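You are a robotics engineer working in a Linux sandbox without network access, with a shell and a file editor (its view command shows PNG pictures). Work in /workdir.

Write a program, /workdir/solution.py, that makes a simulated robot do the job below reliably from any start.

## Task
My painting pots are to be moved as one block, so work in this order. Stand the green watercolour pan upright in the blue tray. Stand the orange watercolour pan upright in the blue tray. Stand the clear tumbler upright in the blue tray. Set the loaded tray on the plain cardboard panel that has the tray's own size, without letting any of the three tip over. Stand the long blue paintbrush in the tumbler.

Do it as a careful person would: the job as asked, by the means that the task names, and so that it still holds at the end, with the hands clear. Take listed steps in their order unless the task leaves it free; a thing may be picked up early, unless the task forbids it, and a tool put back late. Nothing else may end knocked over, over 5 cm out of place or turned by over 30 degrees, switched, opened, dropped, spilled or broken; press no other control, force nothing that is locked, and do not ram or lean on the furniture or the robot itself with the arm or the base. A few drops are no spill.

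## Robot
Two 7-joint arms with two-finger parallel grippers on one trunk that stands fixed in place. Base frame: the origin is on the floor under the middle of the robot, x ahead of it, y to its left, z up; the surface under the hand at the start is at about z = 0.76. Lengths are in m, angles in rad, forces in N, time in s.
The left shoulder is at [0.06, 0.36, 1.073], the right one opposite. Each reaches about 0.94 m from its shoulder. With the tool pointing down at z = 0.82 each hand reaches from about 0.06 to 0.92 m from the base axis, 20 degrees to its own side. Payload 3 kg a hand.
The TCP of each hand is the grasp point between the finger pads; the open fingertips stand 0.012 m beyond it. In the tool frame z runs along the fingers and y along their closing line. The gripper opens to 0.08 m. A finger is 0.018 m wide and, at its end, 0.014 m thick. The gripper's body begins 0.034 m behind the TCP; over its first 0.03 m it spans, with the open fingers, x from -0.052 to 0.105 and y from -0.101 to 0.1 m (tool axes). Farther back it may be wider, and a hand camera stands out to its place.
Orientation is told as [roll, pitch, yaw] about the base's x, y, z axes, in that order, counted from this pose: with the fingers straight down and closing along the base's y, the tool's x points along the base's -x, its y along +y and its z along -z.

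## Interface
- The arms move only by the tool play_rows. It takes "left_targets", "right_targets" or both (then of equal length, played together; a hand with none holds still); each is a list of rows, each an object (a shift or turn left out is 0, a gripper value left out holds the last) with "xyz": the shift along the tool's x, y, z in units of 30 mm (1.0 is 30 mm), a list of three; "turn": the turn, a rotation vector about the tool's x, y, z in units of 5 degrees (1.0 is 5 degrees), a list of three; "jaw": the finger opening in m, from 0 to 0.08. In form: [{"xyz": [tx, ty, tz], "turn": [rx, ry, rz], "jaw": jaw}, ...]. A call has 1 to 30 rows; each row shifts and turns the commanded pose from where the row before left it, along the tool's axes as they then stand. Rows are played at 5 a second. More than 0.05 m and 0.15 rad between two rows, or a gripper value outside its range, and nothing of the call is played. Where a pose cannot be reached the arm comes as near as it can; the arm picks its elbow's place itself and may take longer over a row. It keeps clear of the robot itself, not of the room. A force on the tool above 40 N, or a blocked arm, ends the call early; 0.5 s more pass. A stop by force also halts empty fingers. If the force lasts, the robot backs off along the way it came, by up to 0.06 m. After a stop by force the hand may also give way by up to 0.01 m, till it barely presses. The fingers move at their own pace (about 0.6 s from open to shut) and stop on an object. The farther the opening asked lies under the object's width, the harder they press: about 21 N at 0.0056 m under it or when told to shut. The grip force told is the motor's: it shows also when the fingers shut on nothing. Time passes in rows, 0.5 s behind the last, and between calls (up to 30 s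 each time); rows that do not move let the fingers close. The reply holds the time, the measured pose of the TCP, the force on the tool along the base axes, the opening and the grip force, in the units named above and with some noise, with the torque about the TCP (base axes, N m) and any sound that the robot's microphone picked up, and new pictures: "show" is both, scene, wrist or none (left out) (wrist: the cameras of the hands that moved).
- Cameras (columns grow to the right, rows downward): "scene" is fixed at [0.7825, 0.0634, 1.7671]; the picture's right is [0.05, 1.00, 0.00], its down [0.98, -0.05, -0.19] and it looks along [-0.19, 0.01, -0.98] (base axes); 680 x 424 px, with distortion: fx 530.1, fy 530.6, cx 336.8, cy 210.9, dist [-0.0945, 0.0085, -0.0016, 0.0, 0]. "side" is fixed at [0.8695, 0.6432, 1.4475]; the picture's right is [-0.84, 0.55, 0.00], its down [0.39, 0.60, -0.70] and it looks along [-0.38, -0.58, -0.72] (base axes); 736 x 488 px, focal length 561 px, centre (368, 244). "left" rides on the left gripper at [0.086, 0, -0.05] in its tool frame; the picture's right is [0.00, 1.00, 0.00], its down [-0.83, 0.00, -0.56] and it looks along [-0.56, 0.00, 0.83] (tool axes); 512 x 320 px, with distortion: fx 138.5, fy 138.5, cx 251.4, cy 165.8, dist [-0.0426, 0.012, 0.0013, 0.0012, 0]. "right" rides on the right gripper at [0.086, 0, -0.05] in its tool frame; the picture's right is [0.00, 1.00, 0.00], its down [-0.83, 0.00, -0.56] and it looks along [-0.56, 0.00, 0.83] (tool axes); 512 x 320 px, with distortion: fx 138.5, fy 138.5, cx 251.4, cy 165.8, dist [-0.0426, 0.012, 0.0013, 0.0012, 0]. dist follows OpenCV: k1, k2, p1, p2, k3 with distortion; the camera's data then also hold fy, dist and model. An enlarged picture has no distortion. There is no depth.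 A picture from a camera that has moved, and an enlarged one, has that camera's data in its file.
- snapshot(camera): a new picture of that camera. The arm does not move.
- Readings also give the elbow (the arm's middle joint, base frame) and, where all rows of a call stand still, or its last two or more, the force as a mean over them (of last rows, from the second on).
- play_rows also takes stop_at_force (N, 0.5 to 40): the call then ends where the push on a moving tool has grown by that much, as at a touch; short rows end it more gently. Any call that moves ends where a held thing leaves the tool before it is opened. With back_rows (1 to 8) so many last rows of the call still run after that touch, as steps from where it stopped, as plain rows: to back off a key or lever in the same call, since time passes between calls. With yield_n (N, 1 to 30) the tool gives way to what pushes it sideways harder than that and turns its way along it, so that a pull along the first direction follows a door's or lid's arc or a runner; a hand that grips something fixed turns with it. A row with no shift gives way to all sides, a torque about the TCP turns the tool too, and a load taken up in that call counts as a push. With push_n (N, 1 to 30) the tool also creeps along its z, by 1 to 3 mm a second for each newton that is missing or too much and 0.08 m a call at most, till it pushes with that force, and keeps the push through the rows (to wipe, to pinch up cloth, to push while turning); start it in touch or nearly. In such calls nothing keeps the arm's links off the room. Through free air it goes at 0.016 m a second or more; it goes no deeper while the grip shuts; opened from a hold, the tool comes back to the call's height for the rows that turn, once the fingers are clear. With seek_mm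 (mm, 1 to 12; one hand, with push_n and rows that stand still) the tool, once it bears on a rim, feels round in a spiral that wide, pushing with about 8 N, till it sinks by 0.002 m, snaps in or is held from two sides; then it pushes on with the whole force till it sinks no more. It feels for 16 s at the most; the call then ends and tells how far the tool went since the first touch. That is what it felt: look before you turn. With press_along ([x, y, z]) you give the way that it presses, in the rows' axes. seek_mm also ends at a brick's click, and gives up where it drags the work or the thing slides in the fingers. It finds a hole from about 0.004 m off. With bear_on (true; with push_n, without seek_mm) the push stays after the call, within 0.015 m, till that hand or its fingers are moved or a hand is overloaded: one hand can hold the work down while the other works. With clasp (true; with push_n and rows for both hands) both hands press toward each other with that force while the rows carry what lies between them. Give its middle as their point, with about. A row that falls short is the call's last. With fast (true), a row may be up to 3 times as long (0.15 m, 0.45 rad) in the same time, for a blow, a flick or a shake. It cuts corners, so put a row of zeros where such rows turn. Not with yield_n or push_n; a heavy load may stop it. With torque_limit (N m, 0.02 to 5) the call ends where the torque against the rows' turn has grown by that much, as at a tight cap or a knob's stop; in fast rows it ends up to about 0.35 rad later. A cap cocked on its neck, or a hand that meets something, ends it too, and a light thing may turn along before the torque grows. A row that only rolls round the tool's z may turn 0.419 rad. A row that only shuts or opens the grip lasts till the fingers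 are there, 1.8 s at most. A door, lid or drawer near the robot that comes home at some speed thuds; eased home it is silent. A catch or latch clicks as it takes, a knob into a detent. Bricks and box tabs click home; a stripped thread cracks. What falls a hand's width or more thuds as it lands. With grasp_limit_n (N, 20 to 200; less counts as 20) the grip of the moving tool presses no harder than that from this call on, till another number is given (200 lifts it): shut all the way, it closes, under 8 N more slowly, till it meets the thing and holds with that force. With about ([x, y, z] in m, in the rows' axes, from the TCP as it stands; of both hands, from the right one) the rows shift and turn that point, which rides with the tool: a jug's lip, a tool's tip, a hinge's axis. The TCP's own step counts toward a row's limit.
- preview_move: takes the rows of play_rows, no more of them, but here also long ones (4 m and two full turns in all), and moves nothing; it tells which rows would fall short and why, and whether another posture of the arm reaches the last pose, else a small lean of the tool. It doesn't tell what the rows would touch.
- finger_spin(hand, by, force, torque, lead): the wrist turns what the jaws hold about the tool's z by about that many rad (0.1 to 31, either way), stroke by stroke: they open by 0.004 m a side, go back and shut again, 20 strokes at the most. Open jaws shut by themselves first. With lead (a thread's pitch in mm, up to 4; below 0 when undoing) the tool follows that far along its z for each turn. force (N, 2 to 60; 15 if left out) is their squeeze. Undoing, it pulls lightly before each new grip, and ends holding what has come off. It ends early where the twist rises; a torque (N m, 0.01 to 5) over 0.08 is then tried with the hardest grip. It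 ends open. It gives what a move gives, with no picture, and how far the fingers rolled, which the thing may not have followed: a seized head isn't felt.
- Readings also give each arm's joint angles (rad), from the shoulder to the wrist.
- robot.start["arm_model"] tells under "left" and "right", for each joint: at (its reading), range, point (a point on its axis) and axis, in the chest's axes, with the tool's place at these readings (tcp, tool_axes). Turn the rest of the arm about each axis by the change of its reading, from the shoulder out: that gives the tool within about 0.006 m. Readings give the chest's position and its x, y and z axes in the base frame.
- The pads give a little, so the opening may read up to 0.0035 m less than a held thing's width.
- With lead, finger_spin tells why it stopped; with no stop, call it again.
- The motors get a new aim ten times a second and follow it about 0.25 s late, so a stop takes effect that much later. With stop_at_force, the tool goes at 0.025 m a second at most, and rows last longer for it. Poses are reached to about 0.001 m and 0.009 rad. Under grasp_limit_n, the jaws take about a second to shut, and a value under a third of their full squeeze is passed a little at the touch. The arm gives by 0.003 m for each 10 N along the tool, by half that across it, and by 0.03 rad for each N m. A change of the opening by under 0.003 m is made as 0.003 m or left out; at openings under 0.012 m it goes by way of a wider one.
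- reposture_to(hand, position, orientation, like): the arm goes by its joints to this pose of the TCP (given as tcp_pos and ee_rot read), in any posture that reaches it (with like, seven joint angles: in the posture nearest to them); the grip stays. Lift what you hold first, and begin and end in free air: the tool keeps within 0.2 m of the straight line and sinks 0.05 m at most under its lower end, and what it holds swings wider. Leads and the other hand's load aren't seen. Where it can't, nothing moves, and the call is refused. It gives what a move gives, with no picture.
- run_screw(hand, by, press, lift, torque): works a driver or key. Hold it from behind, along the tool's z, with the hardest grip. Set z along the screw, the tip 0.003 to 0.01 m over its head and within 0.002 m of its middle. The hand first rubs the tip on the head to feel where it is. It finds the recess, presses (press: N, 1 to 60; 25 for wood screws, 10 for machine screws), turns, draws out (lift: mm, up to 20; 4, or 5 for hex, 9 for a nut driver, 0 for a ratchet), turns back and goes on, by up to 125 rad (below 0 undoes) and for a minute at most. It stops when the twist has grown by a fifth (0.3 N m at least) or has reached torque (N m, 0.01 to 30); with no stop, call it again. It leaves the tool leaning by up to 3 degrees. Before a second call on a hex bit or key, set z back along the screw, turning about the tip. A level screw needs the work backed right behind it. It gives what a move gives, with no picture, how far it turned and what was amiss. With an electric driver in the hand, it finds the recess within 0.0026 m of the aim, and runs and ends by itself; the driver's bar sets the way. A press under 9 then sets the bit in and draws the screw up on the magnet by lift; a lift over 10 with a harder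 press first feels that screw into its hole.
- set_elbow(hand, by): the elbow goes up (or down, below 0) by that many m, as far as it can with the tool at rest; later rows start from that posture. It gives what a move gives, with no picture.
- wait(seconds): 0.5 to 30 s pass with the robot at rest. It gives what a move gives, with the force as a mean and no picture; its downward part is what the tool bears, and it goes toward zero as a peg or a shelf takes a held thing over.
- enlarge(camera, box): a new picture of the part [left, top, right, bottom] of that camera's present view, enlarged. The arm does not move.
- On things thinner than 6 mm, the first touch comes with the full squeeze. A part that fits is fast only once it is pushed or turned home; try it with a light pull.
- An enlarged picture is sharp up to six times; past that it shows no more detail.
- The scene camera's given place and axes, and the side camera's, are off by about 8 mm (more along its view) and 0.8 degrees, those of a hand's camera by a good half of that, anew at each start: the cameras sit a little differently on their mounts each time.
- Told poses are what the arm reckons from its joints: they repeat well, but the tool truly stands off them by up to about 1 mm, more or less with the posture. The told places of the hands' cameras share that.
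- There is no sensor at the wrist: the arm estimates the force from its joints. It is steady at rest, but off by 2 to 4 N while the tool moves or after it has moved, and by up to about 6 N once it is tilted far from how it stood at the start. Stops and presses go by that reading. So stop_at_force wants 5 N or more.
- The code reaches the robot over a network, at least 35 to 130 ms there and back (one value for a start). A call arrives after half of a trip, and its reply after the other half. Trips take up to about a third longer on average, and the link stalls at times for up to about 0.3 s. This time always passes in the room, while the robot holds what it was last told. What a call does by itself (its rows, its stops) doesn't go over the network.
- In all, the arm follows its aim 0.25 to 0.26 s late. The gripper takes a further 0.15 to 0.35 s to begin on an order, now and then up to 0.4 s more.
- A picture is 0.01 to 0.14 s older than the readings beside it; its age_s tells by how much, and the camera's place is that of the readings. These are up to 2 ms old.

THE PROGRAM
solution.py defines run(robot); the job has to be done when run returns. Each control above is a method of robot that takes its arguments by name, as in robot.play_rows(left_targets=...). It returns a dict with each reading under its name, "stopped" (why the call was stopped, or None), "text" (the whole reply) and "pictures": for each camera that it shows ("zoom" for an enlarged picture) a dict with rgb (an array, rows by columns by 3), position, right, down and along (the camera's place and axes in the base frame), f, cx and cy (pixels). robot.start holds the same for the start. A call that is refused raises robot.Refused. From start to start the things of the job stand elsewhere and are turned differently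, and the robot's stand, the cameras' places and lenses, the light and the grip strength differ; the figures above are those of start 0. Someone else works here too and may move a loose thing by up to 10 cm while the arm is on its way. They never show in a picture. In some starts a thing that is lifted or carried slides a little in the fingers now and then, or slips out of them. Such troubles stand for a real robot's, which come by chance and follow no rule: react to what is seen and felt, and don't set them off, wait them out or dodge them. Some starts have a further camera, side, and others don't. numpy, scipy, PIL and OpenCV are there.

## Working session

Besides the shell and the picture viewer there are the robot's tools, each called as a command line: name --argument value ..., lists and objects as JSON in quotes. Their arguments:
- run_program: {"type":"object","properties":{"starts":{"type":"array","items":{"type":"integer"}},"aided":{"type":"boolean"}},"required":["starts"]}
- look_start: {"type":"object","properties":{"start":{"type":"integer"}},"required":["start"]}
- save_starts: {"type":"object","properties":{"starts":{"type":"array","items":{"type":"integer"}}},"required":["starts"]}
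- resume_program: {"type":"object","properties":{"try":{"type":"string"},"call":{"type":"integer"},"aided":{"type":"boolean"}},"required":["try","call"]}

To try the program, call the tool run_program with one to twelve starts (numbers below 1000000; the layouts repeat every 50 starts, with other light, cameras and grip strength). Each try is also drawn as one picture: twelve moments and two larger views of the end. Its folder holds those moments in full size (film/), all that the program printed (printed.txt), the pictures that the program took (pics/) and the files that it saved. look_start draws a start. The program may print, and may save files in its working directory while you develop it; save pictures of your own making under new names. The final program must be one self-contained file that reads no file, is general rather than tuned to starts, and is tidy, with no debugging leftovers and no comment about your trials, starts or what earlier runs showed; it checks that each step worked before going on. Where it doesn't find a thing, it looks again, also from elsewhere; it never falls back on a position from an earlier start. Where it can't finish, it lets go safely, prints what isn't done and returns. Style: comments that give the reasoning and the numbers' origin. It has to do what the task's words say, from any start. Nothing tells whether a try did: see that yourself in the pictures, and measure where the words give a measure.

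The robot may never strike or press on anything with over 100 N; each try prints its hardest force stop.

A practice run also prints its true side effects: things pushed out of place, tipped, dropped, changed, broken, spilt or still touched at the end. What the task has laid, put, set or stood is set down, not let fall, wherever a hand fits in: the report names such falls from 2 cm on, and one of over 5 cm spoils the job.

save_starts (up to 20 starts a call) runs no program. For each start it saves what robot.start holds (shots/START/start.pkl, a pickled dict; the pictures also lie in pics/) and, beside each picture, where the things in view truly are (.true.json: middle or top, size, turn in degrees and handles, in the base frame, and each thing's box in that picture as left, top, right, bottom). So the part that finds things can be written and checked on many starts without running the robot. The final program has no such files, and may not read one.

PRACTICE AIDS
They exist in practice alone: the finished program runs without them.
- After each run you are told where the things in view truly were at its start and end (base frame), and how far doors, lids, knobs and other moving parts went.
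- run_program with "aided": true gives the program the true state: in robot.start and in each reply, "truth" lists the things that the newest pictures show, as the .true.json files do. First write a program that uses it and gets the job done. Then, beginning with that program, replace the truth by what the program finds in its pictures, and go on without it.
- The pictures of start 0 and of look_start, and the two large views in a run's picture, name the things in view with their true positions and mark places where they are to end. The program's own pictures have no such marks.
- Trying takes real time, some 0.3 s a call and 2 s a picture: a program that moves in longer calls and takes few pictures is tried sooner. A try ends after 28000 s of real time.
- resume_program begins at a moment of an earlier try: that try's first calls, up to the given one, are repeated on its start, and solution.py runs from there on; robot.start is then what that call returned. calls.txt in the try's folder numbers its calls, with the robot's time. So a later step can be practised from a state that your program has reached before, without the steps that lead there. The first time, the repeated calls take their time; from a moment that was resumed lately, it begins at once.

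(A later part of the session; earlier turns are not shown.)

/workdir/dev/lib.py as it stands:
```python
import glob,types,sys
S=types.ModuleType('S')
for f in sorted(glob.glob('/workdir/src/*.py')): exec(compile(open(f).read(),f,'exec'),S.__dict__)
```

```bash
cd /workdir && sed -n 1,290p src/50_job.py
```

```text
# ----------------------------------------------------------------------------------------------
# The job
# ----------------------------------------------------------------------------------------------

PARKED = {hand: Grip([0.38, 0.5 * SIDE[hand], 1.05], 0.0) for hand in HANDS}
FINE = (0.006, 0.003, 0.002, 0.002)    # how far a fit looks for edges when the pose is nearly known
NEAR, FAR = 0.015, 0.12                # how far off a thing is looked for: by my error, or if moved
MOVED = 0.005                          # a thing that is off by more than this calls for a new plan
MOST_TRIES = 8                         # at any one step
ON_PANEL = 0.008                       # the tray's corners may be that far off the panel's


def survey_grips(hand):
    """Three views of that hand's half of the table, turned so as to tell the mounting errors apart."""
    return [Grip([x, y * SIDE[hand], z], yaw * SIDE[hand])
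            for x, y, z, yaw in ((0.6, 0.28, 0.97, 1.0), (0.66, 0.22, 0.93, -0.4), (0.6, 0.16, 0.97, -1.8))]


def around(pose, reach):
    return [(middle - reach, middle + reach) for middle in pose.pos[:2]]


def displacement(name, before, after):
    """How far the outline of a thing has moved."""
    period = SHAPES[name].period
    turn = wrap(after.yaw - before.yaw, period) if period else 0.0
    return np.linalg.norm(after.pos - before.pos) + abs(turn) * 0.08


class Watcher:
    """Keeps track of where the things are, and takes the empty hands about to look."""

    def __init__(self, robot):
        self.things = {}         # the pose of each thing whose place is known
        self.last_seen = {}      # and the last pose of each that has to be looked for
        self.arms = Arms(robot)
        self.eyes = Eyes(self.arms, self.things)
        self.floor = grid(*WORK_AREA, TABLE_Z, 0.005)
        self.bare = None         # which cells of that grid were seen as bare table
        self.clutter = np.empty((0, 3))

    def travel(self, hand, goal, jaw=None):
        """Brings an empty hand to a grip over the table, with the other hand out of the way."""
        self.park(*(other for other in HANDS if other != hand))
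        self.fly(hand, goal, jaw)

    def park(self, *hands):
        for hand in hands:
            if self.arms.miss(hand, PARKED[hand]) > 0.03:
                self.fly(hand, PARKED[hand])

    def fly(self, hand, goal, jaw=None):
        height = max(TRAVEL_Z, cloud(self.things)[:, 2].max(initial=0) + 0.045)
        start = self.arms.grip(hand).backed_to(TRAVEL_Z)
        way = [start] + [grip.at_height(max(height, grip.pos[2])) for grip in (start, goal)] + [goal]
        self.arms.go(hand, way, jaw=jaw)

    def survey(self):
        views = list(self.eyes.first.values())
        for hand in HANDS:
            for grip in survey_grips(hand):
                self.travel(hand, grip)
                views.append(self.eyes.snapshot(hand))
        agreeing = calibrate(views, self.eyes.mounts)
        print("agreeing", agreeing)
        for name in THINGS:
            best = NO_FIT
            for view in views[::-1]:
                if best.share < 0.9:
                    best = max(best, detect(view, SHAPES[name], TABLE_Z), key=share_of)
            if best.pose:
                self.things[name] = best.pose
        self.map_table(views)

    def map_table(self, views):
        """Table is bare where any view shows it so: the arms hide some of it from each."""
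        def seen_through(points):
            clear = np.zeros(points.shape[:2], bool)
            for view in views:
                table, shown = view.sample(colour_map(view, "table"), points)
                clear |= shown & (table > 0.5) & (unit(view.pos - points)[..., 2] > 0.4)
            for name, pose in self.things.items():
                half = np.abs(SURFACES["tray" if name == "panel" else name][:, :2]).max(0)
                clear |= box_distance(pose.inverse()(points)[..., :2], half) < 0.006
            return cv2.morphologyEx(clear.astype(np.uint8), cv2.MORPH_OPEN, np.ones((3, 3), np.uint8))

        self.bare = seen_through(self.floor)
        top = cv2.fillConvexPoly(np.zeros_like(self.bare), cv2.convexHull(cv2.findNonZero(self.bare)), 1)
        # What no view sees through at 0.02 m up counts as 0.03 m high, like the sanding block.
        tall = cv2.erode(top, np.ones((9, 9), np.uint8)) > (self.bare | seen_through(self.floor + 0.02 * UP))
        self.clutter = self.floor[tall] + 0.03 * UP

    def grounded(self, name, pose):
        """The thing upright at this place, on whatever lies there."""
        tray, panel = self.things.get("tray"), self.things.get("panel")
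        z = TABLE_Z
        if name in POTS and tray and lies_in(tray, pose, radius_of(name)):
            z = tray.pos[2] + TRAY_FLOOR
        elif name != "panel" and panel and box_distance(panel.inverse()(pose.pos)[:2], TRAY_HALF) < 0:
            z += PANEL_HEIGHT
        return Pose.level([*pose.pos[:2], z], pose.yaw)

    def put(self, name, pose):
        self.things.update(after_move(self.things, name, pose))

    def note(self, name, pose):
        """Takes over a newly measured pose. If the tray has moved, what stands in it has gone along."""
        if name in self.things:
            period, yaw = SHAPES[name].period, self.things[name].yaw
            pose = Pose.level(pose.pos, yaw + (wrap(pose.yaw - yaw, period) if period else 0.0))
            if displacement(name, self.things[name], pose) > 0.002:
                self.put(name, pose)
        self.things[name] = pose

    def sight(self, camera, name, pose, reach):
        """The thing's pose, if an enlarged picture shows it within `reach` of the given one."""
        shape = SHAPES[name]
        view = self.eyes.zoom_on(camera, name, pose, reach)
        if view is None:
            return None
        # Nearly the whole outline in its place is proof enough, even where glare has taken the colour.
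        best = fit(view, shape, pose, FINE)
        if best.share < 0.85:
            if best.share < 0.5 or not best.firm or not shape.has_colour(view, best.pose):
                best = NO_FIT
            best = max(best, detect(view, shape, pose.pos[2], around(pose, reach)), key=share_of)
        return best.pose and fit(view, shape, self.grounded(name, best.pose), FINE[1:]).pose

    def look(self, camera, name, pose=None, ignoring=0.0):
        """Looks for a thing where it should be, then as far around as someone may have moved it.
        Notes its pose, unless that has changed by less than `ignoring`. Returns whether it was seen."""
        pose = pose or self.things[name]
        found = self.sight(camera, name, pose, NEAR)
        if found is None:
            found = self.sight(camera, name, pose, FAR)
            found = found and self.sight(camera, name, found, NEAR)
        if found and displacement(name, pose, found) >= ignoring:
            self.note(name, found)
        return found is not None

    def confirm(self, camera, *names):
        """Measures things that have to be in this camera's sight; one that isn't is searched for later."""
        for name in names:
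            if not self.look(camera, name):
                self.lose(name)

    def lose(self, name):
        self.last_seen[name] = self.things.pop(name)
        raise Trouble(f"the {name} isn't where it should be")

    def check_neighbours(self, hand, name, spot):
        """Makes sure of whatever could be in the hand's way at that spot, had it been moved by 0.1 m.
        Seen from the side their places are rough, so only a clear change counts."""
        others = [other for other in ("tray", "brush") + POTS
                  if other != name and other not in contents(self.things)
                  and np.linalg.norm(self.things[other].pos[:2] - spot[:2])
                  < (0.26 if other == "tumbler" else 0.14 + SHAPES[other].size)]
        view = self.eyes.snapshot(hand) if others else None
        for other in others:
            if fit(view, SHAPES[other], self.things[other], FINE).share < 0.6:
                self.look(hand, other, ignoring=0.012)

    def inspect(self, name, pose):
        """Takes a hand's camera over a place and looks for the thing there; against glare and
        whatever hides it, a second time from another side."""
        tried = []
        for offset in (0.04, -0.01):
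            views = [Grip([*pose.pos[:2], TRAVEL_Z + 0.04] + about_z(yaw) @ [offset, 0, 0], yaw, tilt)
                     for tilt in (0.0, -0.4) for yaw in np.radians(np.arange(0, 360, 30))
                     if all(abs(wrap(yaw - other)) > 1.5 for other in tried)]
            options = [(effort + 0.2 * abs(grip.yaw - self.arms.grip(hand).yaw) + 5 * abs(grip.tilt), hand, grip)
                       for hand in HANDS for view in views for effort, grip in windings(hand, view)]
            if options:
                _, hand, grip = min(options, key=lambda each: each[0])
                self.travel(hand, grip)
                if self.look(hand, name, pose):
                    return True
                tried.append(grip.yaw)
        return False

    def overviews(self):
        """Ever more pictures of the table: first the fixed cameras', in enlarged parts, then the hands'."""
        self.park(*HANDS)
        for camera, y in itertools.product(self.eyes.fixed, (-0.15, 0.15, -0.42, 0.42)):
            view = self.eyes.zoom(camera, grid((0.42, 0.85), (y - 0.2, y + 0.21), TABLE_Z + 0.04, 0.05).reshape(-1, 3))
            if view:
                yield view
        for hand, y, x in itertools.product(HANDS, (0.07, 0.28, 0.49), (0.54, 0.7)):
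            self.travel(hand, Grip([x, y * SIDE[hand], 0.95], 0.0))
            yield self.eyes.snapshot(hand)

    def search(self, name):
        """Looks where the thing was last, then all over the table."""
        if name in self.last_seen and self.inspect(name, self.last_seen.pop(name)):
            return
        for view in self.overviews():
            pose = detect(view, SHAPES[name], TABLE_Z).pose
            if pose and self.inspect(name, pose):
                return
        raise Trouble(f"the {name} is nowhere to be seen")


class Hold:
    """A thing in a hand. `pose` is its pose in the tool's frame, `origin` where it was taken."""

    def __init__(self, name, hand, pick, origin):
        self.name, self.hand, self.pick, self.origin = name, hand, pick, origin
        self.pose = pick.pose.inverse() @ origin
        self.looks = None    # how the hand's camera saw it at first; only changes from that count

    def grip_for(self, goal, yaw):
        return Grip.nearest(goal @ self.pose.inverse(), yaw)


class Handler(Watcher):
    """Takes, carries and sets down one thing at a time."""

    def __init__(self, robot):
        super().__init__(robot)
        self.holding = None
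        self.trying, self.failed = [], []    # grips that are being tried, and those that went wrong
        self.doubts = collections.Counter()  # how often a held thing couldn't be made out

    def choose(self, name, ways):
        """The best of the transfers that isn't like one that went wrong."""
        def cost(way):
            return way.cost + 3 * sum(np.linalg.norm(grip.pos - bad.pos) < 0.015 and abs(grip.yaw - bad.yaw) < 0.4
                                      for bad in self.failed for grip in (way.pick, way.place))

        if not ways:
            raise Trouble(f"no hand can move the {name} from where it is")
        return min(ways, key=cost)

    def take(self, name, goals):
        """Picks a way to bring a thing to one of `goals()`, grasps it and lifts it. Returns that way."""
        for _ in range(5):
            planned = dict(self.things)
            way = self.choose(name, transfers(name, self.things, goals()))
            hand, self.trying = way.hand, [way.pick]
            self.travel(hand, way.pick.backed_to(TRAVEL_Z + 0.02 * (name == "tumbler")), opening_for(name, self.things))
            self.confirm(hand, name)
            self.check_neighbours(hand, name, way.pick.pos)
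            if any(displacement(each, planned[each], self.things[each]) > MOVED for each in planned):
                continue
            pick = Grip.nearest(self.things[name] @ planned[name].inverse() @ way.pick.pose, way.pick.yaw)
            lifted = [grip.shifted(0.04 * UP) for grip in (pick, way.place)]
            if not self.arms.can_follow(hand, [pick, *(Grip.toward(*lifted, k / 5) for k in range(6)), way.place]):
                self.failed += [way.pick, way.place]
                continue
            # The fingertips halt above the thing for a last look, as it may be moved till the end.
            top = self.things[name](SURFACES[name])[:, 2].max()
            self.arms.go(hand, [pick.backed_to(top + 0.03)], STEADY, touch=TOUCH_N, within=0.001)
            seen = self.sight(hand, name, self.things[name], NEAR)
            if seen is None or displacement(name, self.things[name], seen) > MOVED:
                self.failed += [way.pick] * (seen is None)
                continue
            self.arms.go(hand, [pick], GENTLE, touch=TOUCH_N, within=0.0015)
            self.holding = Hold(name, hand, pick, self.things[name])
            self.arms.set_jaw(hand, 0.0)
            if not self.in_fingers():
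                raise Trouble(f"the fingers missed the {name}")
            self.check_hold()
            self.follow([pick.shifted(carry_lift(name) * UP)], GENTLE)
            return way
        raise Trouble(f"the {name} doesn't stay in one place")

    def in_fingers(self):
        least, most = jaws(self.holding.name)[2]
        return least < self.arms.gap(self.holding.hand) < most

    def follow_hand(self):
        self.put(self.holding.name, self.arms.tool(self.holding.hand) @ self.holding.pose)

    def slipped(self, how):
        self.trying = []    # that's no fault of the grip
        raise Trouble(f"the {self.holding.name} has {how}")

    def check_hold(self):
        """Makes sure that the thing still is in the fingers. Returns whether it has slid a little,
        which is noted; a thing that has slid far has to be set down and taken anew."""
        self.follow_hand()
        if not self.in_fingers():
            self.slipped("left the fingers")
        return self.check_brush() if self.holding.name == "brush" else self.check_outline()

    def check_outline(self):
        hold, tool = self.holding, self.arms.tool(self.holding.hand)
        shape = SHAPES[hold.name]
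        view = self.eyes.zoom_on(hold.hand, hold.name, self.things[hold.name], 0.015) or self.eyes.snapshot(hold.hand)
        pivoting = [0, 0, 0, *tool.axes[:, 1]]
```

```bash
cd /workdir && sed -n 290,560p src/50_job.py; cat dev/hook.py dev/build.sh
```

```text
        pivoting = [0, 0, 0, *tool.axes[:, 1]]
        if hold.looks is None:
            first = fit(view, shape, self.things[hold.name], (0.004, 0.002, 0.002), [*np.eye(6)[:3], pivoting], tool.pos)
            hold.looks = first._replace(pose=tool.inverse() @ first.pose)
            return False

        def refit(sink, turn, reaches):
            """Between flat pads a thing can only sink and turn about the closing line."""
            guess = (tool @ Pose([0, 0, 0], about_y(turn)) @ hold.looks.pose).shifted(-sink * UP)
            return fit(view, shape, guess, reaches, [np.eye(6)[2], pivoting], tool.pos)

        best = refit(0, 0, FINE[1:])
        if best.share < 0.85 * hold.looks.share:
            best = max([best] + [refit(sink, turn, FINE) for sink in (0, 0.006, 0.012) for turn in (-0.15, 0, 0.15)],
                       key=share_of)
        if best.share < 0.5 * hold.looks.share or hold.looks.share < 0.5:
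            # If it keeps being out of sight while the fingers feel it, the light is to blame.
            self.doubts[hold.name] += 1
            if self.doubts[hold.name] <= 2 and hold.looks.share >= 0.5:
                self.slipped("slid out of sight")
            return False
        slide = tool.inverse() @ best.pose @ hold.looks.pose.inverse()
        sunk, turned = np.linalg.norm(slide.pos), slide.tilt
        # With nothing sliding, the fit wanders by up to 3 mm and 2 degrees.
        if sunk < 0.004 and turned < 0.06:
            return False
        hold.pose, hold.looks = slide @ hold.pose, hold.looks._replace(pose=slide @ hold.looks.pose)
        self.follow_hand()
        if sunk > 0.007 or turned > 0.2:
            self.slipped("slid far")
        return True

    def check_brush(self):
        """Sliding down and dipping its tail both move the ferrule's border toward the fingers."""
        hold, shape = self.holding, SHAPES["brush"]
        if hold.pose.axes[0, 0] < 0:
            return False    # with its tail toward the camera it is only being turned on the table
        brush = self.things["brush"]
        view = self.eyes.zoom(hold.hand, brush(shape.on_axis(shape.ferrule + np.array([-0.03, 0.03]))))
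        offset, sharpness = shape.border(view, brush)
        if hold.looks is None:
            # It still lies on the table, so this tells where along it the fingers are.
            hold.looks = sharpness > shape.contrast and abs(offset) < 0.01
            if hold.looks:
                hold.pose = hold.pose @ Pose.level([offset, 0, 0], 0)
        elif hold.looks and abs(offset) > 0.003:
            self.slipped("slid")
        return False

    def follow(self, way, pace):
        """Carries the held thing through these grips. Returns whether it has slid a little."""
        try:
            self.arms.go(self.holding.hand, way, pace, within=0.001)
        finally:
            slid = self.check_hold()
        return slid

    def way_to(self, end):
        hold = self.holding
        start = self.arms.grip(hold.hand)
        if hold.name != "brush":
            start = Grip(start.pos, start.yaw, end.tilt)    # sets it level again if it has slid
        return carrying_way(hold.name, self.things, self.clutter, hold.pose, start, end)

    def carry(self, goal, yaw):
        """Brings the held thing over its goal. The loaded tray goes slowly, and is checked on the way."""
        tray = self.holding.name == "tray"
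        for _ in range(16):
            end = self.holding.grip_for(goal, yaw)
            self.trying = [end]
            way = self.way_to(end)
            part = way[:14] if tray and len(way) > 18 else way
            if not self.follow(part, GENTLE if tray else STEADY) and len(part) == len(way):
                return
        self.slipped("kept sliding")

    def set_down(self, goal, yaw):
        """Lowers the held thing till it touches or is there, lets go and backs off."""
        name, hand = self.holding.name, self.holding.hand
        place = self.holding.grip_for(goal, yaw)
        self.arms.go(hand, [place.at_height(self.arms.tool(hand).pos[2])], GENTLE, within=0.001)
        if not self.arms.move(hand, [place.shifted(0.008 * UP)], GENTLE, touch=TOUCH_N):
            self.arms.move(hand, [place], CREEPING, touch=TOUCH_N)
        self.follow_hand()
        if not self.in_fingers():
            self.slipped("left the fingers")
        if self.arms.tool(hand).pos[2] > place.pos[2] + 0.007:
            raise Trouble(f"the {name} met something on its way down")
        self.release()

    def release(self):
        name, hand = self.holding.name, self.holding.hand
        self.put(name, self.grounded(name, self.things[name]))
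        self.arms.set_jaw(hand, opening_for(name, self.things))
        self.holding, self.trying = None, []
        self.arms.go(hand, [self.arms.grip(hand).backed_to(TRAVEL_Z + 0.03)], STEADY)

    def put_back(self):
        """Sets the held thing down by touch where it was taken; the tray right here if there's room."""
        hold, arms = self.holding, self.arms
        here = self.grounded(hold.name, self.things[hold.name])
        others = np.vstack([cloud(self.things, with_load(hold.name, self.things)), self.clutter])
        if hold.name == "tray" and box_distance(here.inverse()(others)[:, :2], TRAY_HALF).min() > 0.005:
            end = hold.grip_for(here, arms.grip(hold.hand).yaw)
        else:
            end = hold.grip_for(hold.origin, hold.pick.yaw)
        if displacement(hold.name, here, end.pose @ hold.pose) > 0.01:
            # It may hang lower than it was seen to.
            arms.move(hold.hand, [grip.shifted(0.012 * UP) for grip in self.way_to(end)], GENTLE)
        if self.in_fingers():
            arms.move(hold.hand, [end], GENTLE, touch=TOUCH_N)
        self.follow_hand()

    def recover(self):
        """After a trouble: lets go safely of what is held, which then has to be looked for."""
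        self.failed += self.trying
        self.trying = []
        if self.holding:
            name = self.holding.name
            if self.in_fingers():
                self.put_back()
            self.release()
            for each in with_load(name, self.things):
                self.last_seen[each] = self.things.pop(each)


class Job(Handler):
    def load(self):
        """Stands the next pot in the tray, in the place that the best plan for all of them gives it.
        Pots that have come to stand in the way of the others are placed anew."""
        inside = contents(self.things)
        for count in range(min(len(inside), len(POTS) - 1), -1, -1):
            for staying in itertools.combinations(inside, count):
                slots = loading_plan(self.things, staying)[1]
                if slots:
                    pot = next(pot for pot in POTS if pot not in staying)
                    return self.stand_pot(pot, slots[pot])
        return self.relocate("tray", lambda things: loading_plan(things, inside)[0] < np.inf)

    def stand_pot(self, pot, slot):
        way = self.take(pot, lambda: [slot_pose(self.things["tray"], slot)])
        goal = self.carry_to_target(way, "tray")
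        self.set_down(goal, way.place.yaw)
        self.confirm(way.hand, "tray", pot)

    def carry_to_target(self, way, target, offset=np.zeros(3)):
        """Carries the held thing over its goal, or that far off, and measures the thing that it is to
        stand in from there. Returns the goal as it then is."""
        goal = way.goal
        for _ in range(4):
            before = self.things[target]
            self.carry(goal.shifted(offset), way.place.yaw)
            self.confirm(way.hand, target)
            goal = self.things[target] @ before.inverse() @ goal
            if displacement(target, before, self.things[target]) < MOVED:
                return goal
        raise Trouble(f"the {target} doesn't stay in one place")

    def move_tray(self):
        if not self.inspect("panel", self.things["panel"]):
            self.lose("panel")
        if not transfers("tray", self.things, panel_goals(self.things["panel"])):
            return self.load()
        way = self.take("tray", lambda: panel_goals(self.things["panel"]))
        self.carry(way.goal, way.place.yaw)
        self.set_down(way.goal, way.place.yaw)
        self.confirm(way.hand, "tray", *POTS)
        # The tray covers the panel, so this finds it only if it has been moved meanwhile.
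        self.look(way.hand, "panel", ignoring=ON_PANEL)

    def stand_brush(self):
        def ways(things):
            return transfers("brush", things, brush_goals(things["tumbler"]))

        if not ways(self.things):
            return self.relocate("brush", ways)
        way = self.take("brush", lambda: brush_goals(self.things["tumbler"]))
        hand, (short, over, inside) = way.hand, brush_approach(way.goal)
        place = self.holding.grip_for(self.carry_to_target(way, "tumbler", short), way.place.yaw)
        self.follow([place.shifted(over)], STEADY)
        stopped = self.arms.move(hand, [place.shifted(inside), place], GENTLE, touch=TOUCH_N)
        self.follow_hand()
        if stopped and self.arms.miss(hand, place) > 0.012:
            self.arms.move(hand, [place.shifted(inside), place.shifted(over)], GENTLE)
            self.follow_hand()
            raise Trouble("the brush met something on its way into the tumbler")
        self.arms.set_jaw(hand, 0.04)
        self.holding, self.trying = None, []
        self.arms.go(hand, [place.backed(0.08)], STEADY)
        self.confirm_standing(hand, place.yaw + np.pi)
        self.confirm(hand, "tray", "tumbler")

    def confirm_standing(self, camera, direction):
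        """Looks for the ferrule's border where it is if the brush leans in the tumbler, about that way."""
        shape = SHAPES["brush"]
        poses = [standing_brush(self.things["tumbler"], direction + turn, *BRUSH_AT_REST)
                 for turn in np.radians(np.arange(-90, 91, 2))]
        view = self.eyes.zoom(camera, np.vstack([pose(shape.on_axis([0.0, 0.08])) for pose in poses]))
        seen = [(sharpness, pose) for pose in poses for offset, sharpness in [shape.border(view, pose)]
                if sharpness > shape.contrast and abs(offset) < 0.012]
        if not seen:
            self.put("brush", self.grounded("brush", self.things["brush"]))
            self.lose("brush")
        self.put("brush", max(seen, key=lambda each: each[0])[1])

    def relocate(self, name, helps):
        """Sets a thing on a free spot of the table from which the job can go on."""
        for goal in free_spots(name, self.things, self.floor, self.bare)[:80]:
            if transfers(name, self.things, [goal]) and helps(after_move(self.things, name, goal)):
                way = self.take(name, lambda: [goal])
                self.carry(way.goal, way.place.yaw)
                self.set_down(way.goal, way.place.yaw)
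                return self.confirm(way.hand, *with_load(name, self.things))
        raise Trouble(f"there's no spot for the {name} from which the job can go on")

    def open_steps(self):
        """The steps that aren't done, in their order, each as (what it is, how to do it)."""
        things = self.things
        steps = [(f"finding the {name}", functools.partial(self.search, name))
                 for name in ("panel", "tray") + POTS + ("brush",) if name not in things]
        steps += [(f"standing the {pot} in the tray", self.load) for pot in POTS if pot not in contents(things)]
        if not {"tray", "panel"} <= things.keys() or displacement(
                "tray", panel_goals(things["panel"])[0], things["tray"]) > ON_PANEL:
            steps.append(("setting the tray on the panel", self.move_tray))
        if "brush" not in things or things["brush"].tilt < 0.5:
            steps.append(("standing the brush in the tumbler", self.stand_brush))
        return steps

    def attempt(self, action):
        try:
            action()
            return True
        except Trouble as trouble:
            print("Trouble:", trouble)
            return False

    def run(self):
        self.attempt(self.survey)
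        tries = collections.Counter()
        while steps := self.open_steps():
            step, action = steps[0]
            tries[step] += 1
            if tries[step] > MOST_TRIES:
                break
            print("Now", step)
            if not self.attempt(action):
                self.attempt(self.recover)
                if step.startswith("finding"):
                    tries[step] += 3
        self.attempt(lambda: self.park(*HANDS))
        print("Not done: " + ", ".join(step for step, _ in steps) if steps else "Done.")


def run(robot):
    Job(robot).run()


# ---- DEV HOOK ----
import pickle, traceback, time, builtins
_LOG=open('dev.txt','w'); _EV=[]
def print(*a):
    s=' '.join(str(x) for x in a); _LOG.write(s+'\n'); _LOG.flush()
    if any(w in s for w in('Trouble','Traceback','END','Not done','Done','UNSEEN','WRONG')): _EV.append(s[:400 if 'Traceback' not in s else 3000])
TN={'green watercolour pan':'green pan','orange watercolour pan':'orange pan','tumbler':'tumbler','parts tray':'tray','cardboard panel':'panel','art brush':'brush'}
class Spy:
    def __init__(s,robot):
        s._r=robot; s.start=robot.start; s.Refused=robot.Refused; s.log=[]; s.n=0; s.truth={}; s.job=None; s.last=dict(robot.start); s.sights=[]; s.truth_n=-1
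        s.take(robot.start)
        for c,p in robot.start['pictures'].items(): s.log.append((0,c,p,dict(s.truth),{k:v for k,v in s.last.items() if k not in('pictures','truth','text')},{}))
    def take(s,rep):
        for t in rep.get('truth') or []:
            if t['name'] in TN and 'centre' in t:
                n=TN[t['name']]; o=s.truth.get(n); s.truth[n]=t
                h=s.job.holding if s.job else None
                if h and h.name==n:
                    s.truth_n=s.n
                    tool=s.job.arms.tool(h.hand); loc=tool.inverse()(np.array(t['centre']))*1000
                    print(f"      [{s.n}] held {n}: centre in tool {np.round(loc,1)} yaw {t['yaw']} tilt {t['tilt']} z {t['foot_top_z']}")
                elif o and (np.linalg.norm(np.subtract(o['centre'],t['centre']))>0.0025 or abs(o['tilt']-t['tilt'])>2):
                    if not(h and h.name=='tray' and n in POTS and t['tilt']<3):
                        print(f"      [{s.n}] truth {n}: {o['centre']} {o['yaw']} -> {t['centre']} {t['yaw']} tilt {t['tilt']}")
    def __getattr__(s,name):
        f=getattr(s._r,name)
        def g(**kw):
            s.n+=1
            rep=f(**kw)
            s.last.update(rep)
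            if s.job: s.job.arms.reading.update({k:v for k,v in rep.items()})
            if name=='preview_move' and 'every row' not in rep['text']: print(f"      [{s.n}] preview:",rep['text'][:200])
            if rep.get('stopped'): print(f"      [{s.n}] t={rep.get('clock')} STOPPED:",rep['stopped'],{k:v for k,v in rep.items() if k.endswith(('tcp_pos','_force','gap')) and k[:4]==list(kw)[0][:4]})
            for line in rep['text'].split('\n'):
                if any(w in line for w in('sound','thud','click','heard')): print(f"      [{s.n}] SOUND",line[:150])
            if rep.get('pictures'): s.take(rep)
            for c,p in (rep.get('pictures') or {}).items():
                s.log.append((s.n,kw.get('camera',c),p,dict(s.truth),{k:v for k,v in s.last.items() if k not in('pictures','truth','text')},dict(things={k:(v.pos,v.axes) for k,v in s.job.things.items()},holding=s.job.holding and (s.job.holding.name,s.job.holding.hand,s.job.holding.pose.pos,s.job.holding.pose.axes))))
            return rep
        return g
def _err(job,name):
    t=job.arms.robot.truth.get(name); p=job.things.get(name)
    if not t or p is None: return ''
    per=SHAPES[name].period
    return f"err {np.round((p.pos[:2]-t['centre'][:2])*1000,1)}"+(f" {np.degrees(wrap(p.yaw-np.radians(t['yaw']),per)):.1f}deg" if per else '')
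def _wrap(name,fmt):
    f=getattr(Job,name)
    def g(self,*a,**k):
        r=f(self,*a,**k)
        print(f"   [{self.arms.robot.n}] t={self.arms.reading['clock']} {name}",fmt(self,r,*a,**k)); return r
    setattr(Job,name,g)
_wrap('look',lambda j,r,c,n,*a,**k:f"{c} {n} {r} {_err(j,n) if r else ''}")
_wrap('survey',lambda j,r:{n:_err(j,n) for n in j.things})
_wrap('take',lambda j,r,n,*a:f"{n} {r.hand} cost {r.cost:.1f} yaw {r.pick.yaw:.2f},{r.pick.tilt:.2f}->{r.place.yaw:.2f},{r.place.tilt:.2f} gap {j.arms.gap(r.hand)}")
_wrap('follow',lambda j,r,*a,**k:f"slid={r} at {np.round(j.arms.tool(j.holding.hand).pos,3)} gap {j.arms.gap(j.holding.hand)}")
_wrap('release',lambda j,r,*a,**k:'')
_wrap('relocate',lambda j,r,n,*a,**k:n)
_wrap('confirm_standing',lambda j,r,*a,**k:np.round(j.things['brush'].pos,3))
_ch=Job.check_hold
def check_hold(self):
    r=_ch(self)
    spy=self.arms.robot; n=self.holding.name; t=spy.truth.get(n)
    if r: print('Trouble (small slide noted)',n)
    if t and spy.truth_n==spy.n:
        mid={'tumbler':0.0425,'tray':0.015,'brush':0.005}.get(n,0.009)
        d=self.things[n](mid*UP)-t['centre']; dt=abs(np.degrees(self.things[n].tilt)-t['tilt'])
        if np.linalg.norm(d)>0.004 or dt>4.5: print(f"      [{spy.n}] UNSEEN SLIDE {n} {np.round(-d*1000,1)} tilt {dt:.0f}")
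    return r
Job.check_hold=check_hold
_sight=Job.sight
def tpose(job,name):
    t=job.arms.robot.truth.get(name)
    if not t or t['tilt']>6: return None
    return Pose.level(np.array(t['centre'])-{'tumbler':0.0425,'tray':0.015,'brush':0.005,'panel':0.0015}.get(name,0.009)*UP,np.radians(t['yaw']))
def sight(self,camera,name,pose,reach,*a,**k):
    spy=self.arms.robot; n0=spy.n
    r=_sight(self,camera,name,pose,reach,*a,**k)
    if spy.n==n0: return r
    spy.sights.append((spy.n,name,pose.pos,pose.axes,reach))
    t=tpose(self,name)
    if t is None: return r
    if r is None and np.abs(t.pos-pose.pos)[:2].max()<reach and not(name=='panel' and 'tray' in self.things and np.linalg.norm(self.things['tray'].pos-t.pos)<0.01):
        print(f"      [{spy.n}] MISS {name} reach {reach}")
    elif r is not None and displacement(name,t,r)>0.006:
        print(f"      [{spy.n}] WRONG {name} by {displacement(name,t,r):.4f}")
    return r
Job.sight=sight
def run(robot):
    spy=Spy(robot); job=Job(spy); spy.job=job; t=time.process_time()
    try: job.run()
    except Exception: print(traceback.format_exc())
    finally:
        pickle.dump((spy.log,job.eyes.mounts),open('log.pkl','wb')); pickle.dump(spy.sights,open('sights.pkl','wb'))
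        print('END calls',spy.n,'pics',len(spy.log),'clock',job.arms.reading['clock'],'cpu',round(time.process_time()-t))
        builtins.print('\n'.join(e if len(e)>400 else e[:110] for e in _EV[-6:]))
#!/bin/bash
cd /workdir
cat src/*.py > solution.py
[ "$1" = final ] || cat dev/hook.py >> solution.py
python3 -c "import ast;ast.parse(open('/workdir/solution.py').read())" && wc solution.py
```

```bash
cd /workdir && sed -n 288,302p src/30_model.py; cat dev/view.py; ls runs | tail -20
```

```text
Transfer = collections.namedtuple("Transfer", "cost hand pick place goal")


def opening_for(name, things):
    """How wide the jaws go round a thing: no wider than for letting go if it stands in the tray."""
    wide, narrow, _ = jaws(name)
    return narrow if name in contents(things) else wide


def usable(name, things, options, hands):
    """Those of the (cost, grip) options that a hand reaches and has room for, as (cost, hand, grip)."""
    opening = opening_for(name, things)
    wanted = 0.003 if name == "tray" or name in contents(things) else 0.012
    others = cloud(things, [name])
import sys,pickle,glob; sys.path.insert(0,'/workdir/dev')
from lib import S; from mont import mont; import numpy as np, cv2
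from scipy.spatial.transform import Rotation
np.set_printoptions(precision=2,suppress=True,linewidth=160)
def load(run):
    d=glob.glob(f'/workdir/runs/{run}')[0]
    return pickle.load(open(d+'/log.pkl','rb'))
MID={'tumbler':0.0425,'tray':0.015,'brush':0.005,'panel':0.0015}
def truth_pose(t,name):
    return S.Pose.level(np.array(t['centre'])-[0,0,MID.get(name,0.009)],np.radians(t['yaw']))
def tool_of(e,hand):
    r=e[4]; return S.Pose(r[hand+'_tcp_pos'],Rotation.from_euler('xyz',r[hand+'_ee_rot']).as_matrix()@S.TOOL_DOWN)
class Lazy(dict):
    def __init__(s,log,m): super().__init__({e[0] if e[0] else e[1]:e for e in log}); s.m=m
    def __getitem__(s,k):
        e=dict.__getitem__(s,k); v=S.View(e[2],e[1],s.m[e[1]],{})
        v.solids=S.solids({n:S.Pose(*p) for n,p in e[5].get('things',{}).items()})
        if e[1] in S.HANDS: v.solids['hand']=(tool_of(e,e[1]),S.HAND_BODY[:2]+S.finger_boxes(e[4][e[1]+'_finger_gap']))
        return v,e
    def entry(s,k): return dict.__getitem__(s,k)
def views(run): return Lazy(*load(run))
def draw(v,poses,scale=1,col=(0,255,0)):
    im=np.ascontiguousarray(v.rgb[...,::-1].astype(np.uint8))
    for n,p in poses.items():
        for u in v.project(p(S.SHAPES[n].outline(p.inverse()(v.pos))[0])):
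            if abs(u).max()<2000: cv2.circle(im,(int(round(u[0])),int(round(u[1]))),0,col,-1)
    return im
def draw_edges(v,name,pose,label='',reach=0.002):
    im=draw(v,{}); E=S.trace_edges(v,S.SHAPES[name],pose,reach)
    miss=np.abs(np.sum((pose(E.outline)-E.found)*E.across,-1))<np.maximum(0.0011,0.8*E.pixel)
    for u,w,c,s,m in zip(v.project(E.found),v.project(pose(E.outline)),E.clear,E.shown,miss):
        if not c: u=w
        if abs(u).max()<2000: cv2.circle(im,(int(round(u[0])),int(round(u[1]))),1,(0,255,0) if c and m else (0,255,255) if c else (255,0,255) if s else (255,80,0),-1)
    cv2.putText(im,label,(4,14),0,0.5,(255,255,0),1); return im
if __name__=='__main__':
    ims=[]; cache={}
    for a in sys.argv[2:]:
        run,ks=a.split(':'); V=cache.setdefault(run,views(run))
        for k in ks.split(','):
            v,e=V[int(k) if k.isdigit() else k]
            im=draw(v,{n:S.Pose(*p) for n,p in e[5].get('things',{}).items()})
            cv2.putText(im,f'{run[-7:]}:{k} {v.camera}',(4,14),0,0.5,(255,255,0),1); ims.append(im)
    mont(ims,int(sys.argv[1]),512)
006_start26
006_start4
006_start7
006_start9
007_start2
008_start2
009_start2
009_start3
009_start4
009_start5
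010_start10
010_start11
010_start12
010_start3
010_start4
010_start5
010_start6
010_start7
010_start8
010_start9
```

```bash
cd /workdir && dev/build.sh dev
```

```text
 1816 11076 91882 solution.py
```

run_program --starts '[2,3,4,5]' --aided true

```text
start 2: the program ran to its end; ended at 605 s after 330 calls; force stops 0; side effects: none; picture: runs/011_start2/film.png
truly, at the start (base frame, m): green watercolour pan middle [0.608, 0.443, 0.769], turned 91.0 degrees; parts tray top [0.716, 0.164, 0.764], turned -94.0 degrees; orange watercolour pan middle [0.545, 0.368, 0.769], turned 10.0 degrees; tumbler middle [0.723, 0.018, 0.802], turned 120.0 degrees; parts tray middle [0.716, 0.164, 0.775], turned -94.0 degrees; cardboard panel top [0.65, -0.17, 0.763], turned 54.0 degrees; art brush middle [0.555, 0.122, 0.765], turned -68.0 degrees; water glass top [0.723, 0.018, 0.772], turned 120.0 degrees; cardboard panel middle [0.65, -0.17, 0.761], turned 54.0 degrees; cardboard trimming middle [0.778, 0.03, 0.761], turned -82.0 degrees; cardboard trimming middle [0.785, 0.105, 0.761], turned -102.0 degrees; short craft stick middle [0.855, -0.165, 0.761], turned 0.0 degrees
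truly, at the end (base frame, m): green watercolour pan middle [0.675, -0.13, 0.776], turned 60.0 degrees; parts tray top [0.651, -0.17, 0.767], turned -126.0 degrees; orange watercolour pan middle [0.672, -0.177, 0.776], turned -15.0 degrees; tumbler middle [0.621, -0.193, 0.809], turned 89.0 degrees; parts tray middle [0.651, -0.17, 0.778], turned -126.0 degrees; cardboard panel top [0.65, -0.17, 0.763], turned 54.0 degrees; art brush middle [0.559, 0.113, 0.765], turned -68.0 degrees; water glass top [0.621, -0.193, 0.779], turned 89.0 degrees
truly, parts that move: springy stick end turns from 0 (shut) to 12 (open) degrees: -0 at the start, -0 to -0 on the way, -0 at the end; front note roller turns from 0 (shut) to 360 (open) degrees: 0 at the start, 0 to 0 on the way, 0 at the end; confirm push button slides from 0 (shut) to 2 (open) mm: -0 at the start, -0 to -0 on the way, -0 at the end
Trouble: the tumbler isn't where it should be
Trouble: the tumbler isn't where it should be
Trouble: the tumbler isn't where it should be
Trouble: the tumbler isn't where it should be
Not done: standing the brush in the tumbler
END calls 330 pics 128 clock 604.8 cpu 42

start 3: the program ran to its end; ended at 588 s after 332 calls; force stops 0; side effects: none; picture: runs/011_start3/film.png
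truly, at the start (base frame, m): green watercolour pan middle [0.676, 0.422, 0.769], turned 1.0 degrees; parts tray top [0.669, 0.19, 0.764], turned 20.0 degrees; orange watercolour pan middle [0.527, 0.479, 0.769], turned 1.0 degrees; tumbler middle [0.672, -0.024, 0.802], turned -147.0 degrees; parts tray middle [0.669, 0.19, 0.775], turned 20.0 degrees; cardboard panel top [0.648, -0.179, 0.763], turned -78.0 degrees; art brush middle [0.557, 0.132, 0.765], turned -88.0 degrees; water glass top [0.672, -0.024, 0.772], turned -147.0 degrees; cardboard panel middle [0.648, -0.179, 0.761], turned -78.0 degrees; cardboard cash card middle [0.8, 0.335, 0.761], turned -95.0 degrees; cardboard strip middle [0.805, 0.44, 0.761], turned -2.0 degrees; cardboard trimming middle [0.778, 0.03, 0.761], turned -82.0 degrees; short craft stick middle [0.855, -0.165, 0.761], turned 0.0 degrees; glue rod middle [0.827, -0.245, 0.763], turned -92.0 degrees; short bamboo peg middle [0.85, -0.195, 0.762], turned -8.0 degrees; glue rod middle [0.829, -0.27, 0.763], turned -89.0 degrees
truly, at the end (base frame, m): green watercolour pan middle [0.643, -0.133, 0.776], turned -101.0 degrees; parts tray top [0.648, -0.178, 0.767], turned -78.0 degrees; orange watercolour pan middle [0.625, -0.177, 0.776], turned -102.0 degrees; tumbler middle [0.668, -0.213, 0.809], turned 111.0 degrees; parts tray middle [0.648, -0.178, 0.778], turned -78.0 degrees; cardboard panel top [0.648, -0.179, 0.763], turned -78.0 degrees; art brush middle [0.559, 0.14, 0.765], turned -86.0 degrees; water glass top [0.668, -0.213, 0.779], turned 111.0 degrees
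truly, parts that move: springy stick end turns from 0 (shut) to 12 (open) degrees: -0 at the start, -0 to -0 on the way, -0 at the end; note flap turns from 0 (shut) to 140 (open) degrees: -0 at the start, -0 to -0 on the way, -0 at the end; front note roller turns from 0 (shut) to 360 (open) degrees: 0 at the start, 0 to 0 on the way, 0 at the end
Trouble: the tumbler isn't where it should be
Trouble: the tumbler isn't where it should be
Trouble: the tumbler isn't where it should be
Trouble: the tumbler isn't where it should be
Not done: standing the brush in the tumbler
END calls 332 pics 132 clock 587.7 cpu 39

start 4: the program ran to its end; ended at 510 s after 312 calls; force stops 0; side effects: none; picture: runs/011_start4/film.png
truly, at the start (base frame, m): green watercolour pan middle [0.552, 0.403, 0.769], turned 86.0 degrees; parts tray top [0.619, 0.069, 0.764], turned 152.0 degrees; orange watercolour pan middle [0.52, 0.2, 0.769], turned -96.0 degrees; tumbler middle [0.673, -0.113, 0.802], turned 39.0 degrees; parts tray middle [0.619, 0.069, 0.775], turned 152.0 degrees; cardboard panel top [0.566, -0.341, 0.763], turned -66.0 degrees; art brush middle [0.5, 0.0, 0.765], turned -90.0 degrees; water glass top [0.673, -0.113, 0.772], turned 39.0 degrees; cardboard strip middle [0.755, 0.34, 0.761], turned -2.0 degrees; cardboard cash card middle [0.75, 0.235, 0.761], turned -95.0 degrees; card banknote middle [0.755, 0.455, 0.76], turned -86.0 degrees; card banknote middle [0.825, 0.46, 0.76], turned -93.0 degrees; cardboard cash card middle [0.765, 0.125, 0.761], turned -82.0 degrees; front note roller middle [0.894, 0.305, 0.792], turned to 0.0 degrees (shut 0.0, open 360.0); cardboard trimming middle [0.728, -0.07, 0.761], turned -82.0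 degrees; cardboard panel middle [0.566, -0.341, 0.761], turned -66.0 degrees
truly, at the end (base frame, m): green watercolour pan middle [0.582, -0.384, 0.776], turned 45.0 degrees; parts tray top [0.567, -0.34, 0.767], turned 114.0 degrees; orange watercolour pan middle [0.589, -0.338, 0.776], turned -138.0 degrees; tumbler middle [0.542, -0.313, 0.809], turned -3.0 degrees; parts tray middle [0.567, -0.34, 0.778], turned 114.0 degrees; cardboard panel top [0.566, -0.341, 0.763], turned -66.0 degrees; art brush middle [0.509, -0.002, 0.765], turned -89.0 degrees; water glass top [0.542, -0.313, 0.779], turned -3.0 degrees; cardboard panel middle [0.566, -0.341, 0.761], turned -66.0 degrees
truly, parts that move: front note roller turns from 0 (shut) to 360 (open) degrees: 0 at the start, 0 to 0 on the way, 0 at the end; confirm push button slides from 0 (shut) to 2 (open) mm: -0 at the start, -0 to -0 on the way, -0 at the end; springy stick end turns from 0 (shut) to 12 (open) degrees: -0 at the start, -0 to -0 on the way, -0 at the end; glue gun switch slides from 0 (shut) to 7 (open) mm: -0 at the start, -0 to -0 on the way, -0 at the end
Trouble: the tumbler isn't where it should be
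Trouble: the tumbler isn't where it should be
Trouble: the tumbler isn't where it should be
Trouble: the tumbler isn't where it should be
Not done: standing the brush in the tumbler
END calls 312 pics 125 clock 509.6 cpu 26

start 5: the program ran to its end; ended at 602 s after 320 calls; force stops 0; side effects: none; picture: runs/011_start5/film.png
truly, at the start (base frame, m): green watercolour pan middle [0.759, 0.135, 0.769], turned 1.0 degrees; parts tray top [0.74, 0.05, 0.764], turned 0.0 degrees; orange watercolour pan middle [0.614, 0.356, 0.769], turned 95.0 degrees; tumbler middle [0.735, -0.32, 0.802], turned -5.0 degrees; parts tray middle [0.74, 0.05, 0.775], turned 0.0 degrees; cardboard panel top [0.667, -0.463, 0.763], turned 25.0 degrees; art brush middle [0.599, -0.019, 0.765], turned -70.0 degrees; water glass top [0.735, -0.32, 0.772], turned -5.0 degrees; cardboard panel middle [0.667, -0.463, 0.761], turned 25.0 degrees; cardboard cash card middle [0.85, 0.235, 0.761], turned -95.0 degrees; cardboard cash card middle [0.865, 0.125, 0.761], turned -82.0 degrees; cardboard strip middle [0.855, 0.34, 0.761], turned -2.0 degrees; cardboard trimming middle [0.835, 0.005, 0.761], turned -102.0 degrees; cardboard trimming middle [0.87, 0.035, 0.761], turned -55.0 degrees; blank cardboard key middle [0.932, 0.098, 0.761], turned -98.0 degrees; cardboard trimming middle [0.828, -0.07, 0.761], turned -82.0 degrees
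truly, at the end (base frame, m): green watercolour pan middle [0.663, -0.444, 0.776], turned -154.0 degrees; parts tray top [0.667, -0.465, 0.767], turned -155.0 degrees; orange watercolour pan middle [0.708, -0.447, 0.776], turned -59.0 degrees; tumbler middle [0.638, -0.494, 0.809], turned 175.0 degrees; parts tray middle [0.667, -0.465, 0.778], turned -155.0 degrees; cardboard panel top [0.667, -0.463, 0.763], turned 25.0 degrees; art brush middle [0.603, -0.023, 0.765], turned -69.0 degrees; water glass top [0.638, -0.494, 0.779], turned 175.0 degrees; cardboard panel middle [0.667, -0.463, 0.761], turned 25.0 degrees
truly, parts that move: springy stick end turns from 0 (shut) to 12 (open) degrees: -0 at the start, -0 to -0 on the way, -0 at the end; glue gun trigger slides from 0 (shut) to 9 (open) mm: -0 at the start, -0 to -0 on the way, -0 at the end; glue gun switch slides from 0 (shut) to 7 (open) mm: -0 at the start, -0 to -0 on the way, -0 at the end
Trouble: the tumbler isn't where it should be
Trouble: the tumbler isn't where it should be
Trouble: the tumbler isn't where it should be
Trouble: the tumbler isn't where it should be
Not done: standing the brush in the tumbler
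END calls 320 pics 129 clock 602.4 cpu 40
```

```bash
cd /workdir && head -90 runs/011_start2/dev.txt | cut -c1-170
```

```text
agreeing {'left': 2408, 'right': 2217, 'scene': 1103, 'side': 781}
   [14] t=30.1 survey {'green pan': 'err [ 0.2 -1.6]', 'tumbler': 'err [-0.8 -0.3]', 'tray': 'err [ 0.4 -2.4] -0.3deg', 'panel': 'err [ 0.  -0.4] -0.6deg', 'brush': 'err 
Now finding the orange pan
   [20] t=64.5 look left orange pan True err [ 0.6 -0.9]
Now standing the green pan in the tray
   [22] t=71.6 look left green pan True err [ 0.6 -1.2]
      [29] held green pan: centre in tool [-0.8  1.3  9.9] yaw 90.0 tilt 0 z [0.76, 0.778]
      [31] held green pan: centre in tool [-0.6  1.3  9.8] yaw 90.0 tilt 0 z [0.798, 0.816]
   [31] t=81.2 follow slid=False at [0.608 0.442 0.817] gap 0.0422
   [31] t=81.2 take green pan left cost 1.6 yaw 1.05,0.00->1.08,0.00 gap 0.0422
      [34] held green pan: centre in tool [-0.8  0.1 10.5] yaw 92.0 tilt 0 z [0.797, 0.816]
   [34] t=85.7 follow slid=False at [0.716 0.208 0.816] gap 0.0422
      [35] held green pan: centre in tool [-0.8  0.1 10.5] yaw 92.0 tilt 0 z [0.797, 0.816]
   [35] t=85.7 look left tray True err [ 0.2 -1.4] -0.3deg
   [40] t=93.1 release 
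      [41] truth green pan: [0.716, 0.209, 0.806] 92.0 -> [0.716, 0.211, 0.773] 92.0 tilt 0
   [41] t=93.1 look left tray True err [ 0.3 -1.2] -0.4deg
   [42] t=93.1 look left green pan True err [-0.1 -1.9]
Now standing the orange pan in the tray
   [44] t=98.2 look left orange pan True err [ 0.7 -1. ]
      [48] truth orange pan: [0.545, 0.368, 0.769] 10.0 -> [0.577, 0.283, 0.769] 15.0 tilt 0
   [52] t=105.2 look left orange pan True err [ 0.5 -1.3]
   [55] t=107.3 look left orange pan True err [ 0.7 -1.2]
      [62] held orange pan: centre in tool [1.2 1.  9.8] yaw 15.0 tilt 0 z [0.76, 0.778]
      [64] held orange pan: centre in tool [0.9 0.9 9.6] yaw 15.0 tilt 0 z [0.798, 0.816]
   [64] t=117.2 follow slid=False at [0.578 0.282 0.817] gap 0.0422
   [64] t=117.2 take orange pan left cost 0.9 yaw -0.42,0.00->-0.39,0.00 gap 0.0422
      [67] held orange pan: centre in tool [0.9 1.6 9.7] yaw 17.0 tilt 0 z [0.798, 0.816]
   [67] t=120.9 follow slid=False at [0.738 0.167 0.817] gap 0.0422
      [68] held orange pan: centre in tool [0.9 1.6 9.7] yaw 17.0 tilt 0 z [0.798, 0.816]
   [68] t=120.9 look left tray True err [ 0.8 -1.7] -0.6deg
   [74] t=129.1 release 
      [75] truth orange pan: [0.738, 0.169, 0.807] 17.0 -> [0.738, 0.169, 0.773] 17.0 tilt 0
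   [75] t=129.1 look left tray True err [ 0.6 -1.4] -0.5deg
   [76] t=129.1 look left orange pan True err [ 0.6 -1.6]
Now standing the tumbler in the tray
   [78] t=131.8 look left tumbler True err [-1.3 -1.2]
   [79] t=131.8 look left brush False 
      [85] held tumbler: centre in tool [-1.3  1.1 22.8] yaw 120.0 tilt 0 z [0.76, 0.845]
      [87] held tumbler: centre in tool [-1.7  0.9 23. ] yaw 120.0 tilt 0 z [0.802, 0.887]
   [87] t=140.5 follow slid=False at [0.721 0.017 0.868] gap 0.0635
   [87] t=140.5 take tumbler left cost 0.0 yaw 0.00,0.00->0.03,0.00 gap 0.0635
      [89] held tumbler: centre in tool [-1.4  1.2 23.5] yaw 120.0 tilt 0 z [0.803, 0.888]
   [89] t=142.6 follow slid=False at [0.702 0.126 0.868] gap 0.0635
      [90] held tumbler: centre in tool [-0.4  1.2 23.5] yaw 120.0 tilt 0 z [0.802, 0.888]
   [90] t=142.6 look left tray True err [ 1.4 -1.1] -0.5deg
   [95] t=149.7 release 
      [96] truth tumbler: [0.702, 0.127, 0.845] 120.0 -> [0.703, 0.128, 0.806] 121.0 tilt 0
   [96] t=149.7 look left tray True err [ 1.  -1.5] -0.6deg
   [97] t=149.7 look left tumbler True err [-0.7 -1.1]
Now setting the tray on the panel
   [100] t=158.0 look right panel True err [ 0.2 -0.9] -0.5deg
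   [103] t=167.1 look left tray True err [ 0.2 -1.7] -0.5deg
      [110] held tray: centre in tool [  3.8 -48.1  10.1] yaw -94.0 tilt 0 z [0.76, 0.79]
      [114] held tray: centre in tool [  3.  -47.8  10.5] yaw -95.0 tilt 1 z [0.775, 0.806]
   [114] t=177.9 follow slid=False at [0.668 0.175 0.798] gap 0.0027
   [114] t=177.9 take tray left cost 4.5 yaw 1.49,0.42->0.93,0.42 gap 0.0027
      [117] held tray: centre in tool [  3.  -48.7  10.5] yaw -110.0 tilt 1 z [0.774, 0.806]
   [117] t=182.6 follow slid=False at [0.643 0.026 0.798] gap 0.0027
      [119] held tray: centre in tool [  3.1 -48.1  10.2] yaw -126.0 tilt 1 z [0.774, 0.806]
   [119] t=186.8 follow slid=False at [ 0.616 -0.135  0.798] gap 0.0027
   [124] t=193.3 release 
      [125] truth green pan: [0.675, -0.129, 0.788] 60.0 -> [0.675, -0.13, 0.776] 60.0 tilt 0
      [125] truth orange pan: [0.672, -0.177, 0.788] -14.0 -> [0.672, -0.177, 0.776] -15.0 tilt 0
      [125] truth tumbler: [0.621, -0.193, 0.822] 89.0 -> [0.621, -0.193, 0.809] 89.0 tilt 0
      [125] truth tray: [0.651, -0.169, 0.79] -126.0 -> [0.651, -0.17, 0.778] -126.0 tilt 0
   [125] t=193.3 look left tray True err [-0.7 -1.2] -0.4deg
   [126] t=193.3 look left green pan True err [-0.6 -1.4]
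   [127] t=193.3 look left orange pan True err [-0.3 -1.9]
   [128] t=193.3 look left tumbler True err [-1.1 -1.2]
   [130] t=193.3 look left panel False 
Now standing the brush in the tumbler
   [133] t=204.6 look right brush True err [ 0.3 -1.1] -0.2deg
      [139] held brush: centre in tool [-15.7   0.    8.2] yaw -68.0 tilt 3 z [0.76, 0.77]
      [141] held brush: centre in tool [-15.1   0.1   8.1] yaw -68.0 tilt 2 z [0.785, 0.796]
   [141] t=213.6 follow slid=False at [0.561 0.108 0.799] gap 0.008
   [141] t=213.6 take brush right cost 0.0 yaw 1.94,0.00->1.83,1.13 gap 0.008
      [144] held brush: centre in tool [-12.4  -0.1   9.3] yaw -74.0 tilt 65 z [0.877, 1.086]
Trouble: the brush has slid
   [149] t=236.7 release 
Now finding the brush
      [152] truth brush: [0.617, -0.184, 0.981] -74.0 -> [0.557, 0.117, 0.765] -68.0 tilt 0
   [152] t=245.3 look left brush True err [ 0.2 -0.4] -0.1deg
Now standing the brush in the tumbler
   [155] t=254.5 look right brush True err [ 0.5 -0.4] -0.4deg
      [163] held brush: centre in tool [-15.4  -0.6   8.8] yaw -68.0 tilt 2 z [0.76, 0.77]
      [165] held brush: centre in tool [-14.9   0.2   9.4] yaw -68.0 tilt 2 z [0.783, 0.795]
   [165] t=265.3 follow slid=False at [0.563 0.104 0.798] gap 0.008
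   [165] t=265.3 take brush right cost 0.0 yaw 1.95,0.00->1.83,1.13 gap 0.008
      [167] held brush: centre in tool [-15.7   0.    8.7] yaw -75.0 tilt 65 z [0.874, 1.083]
```

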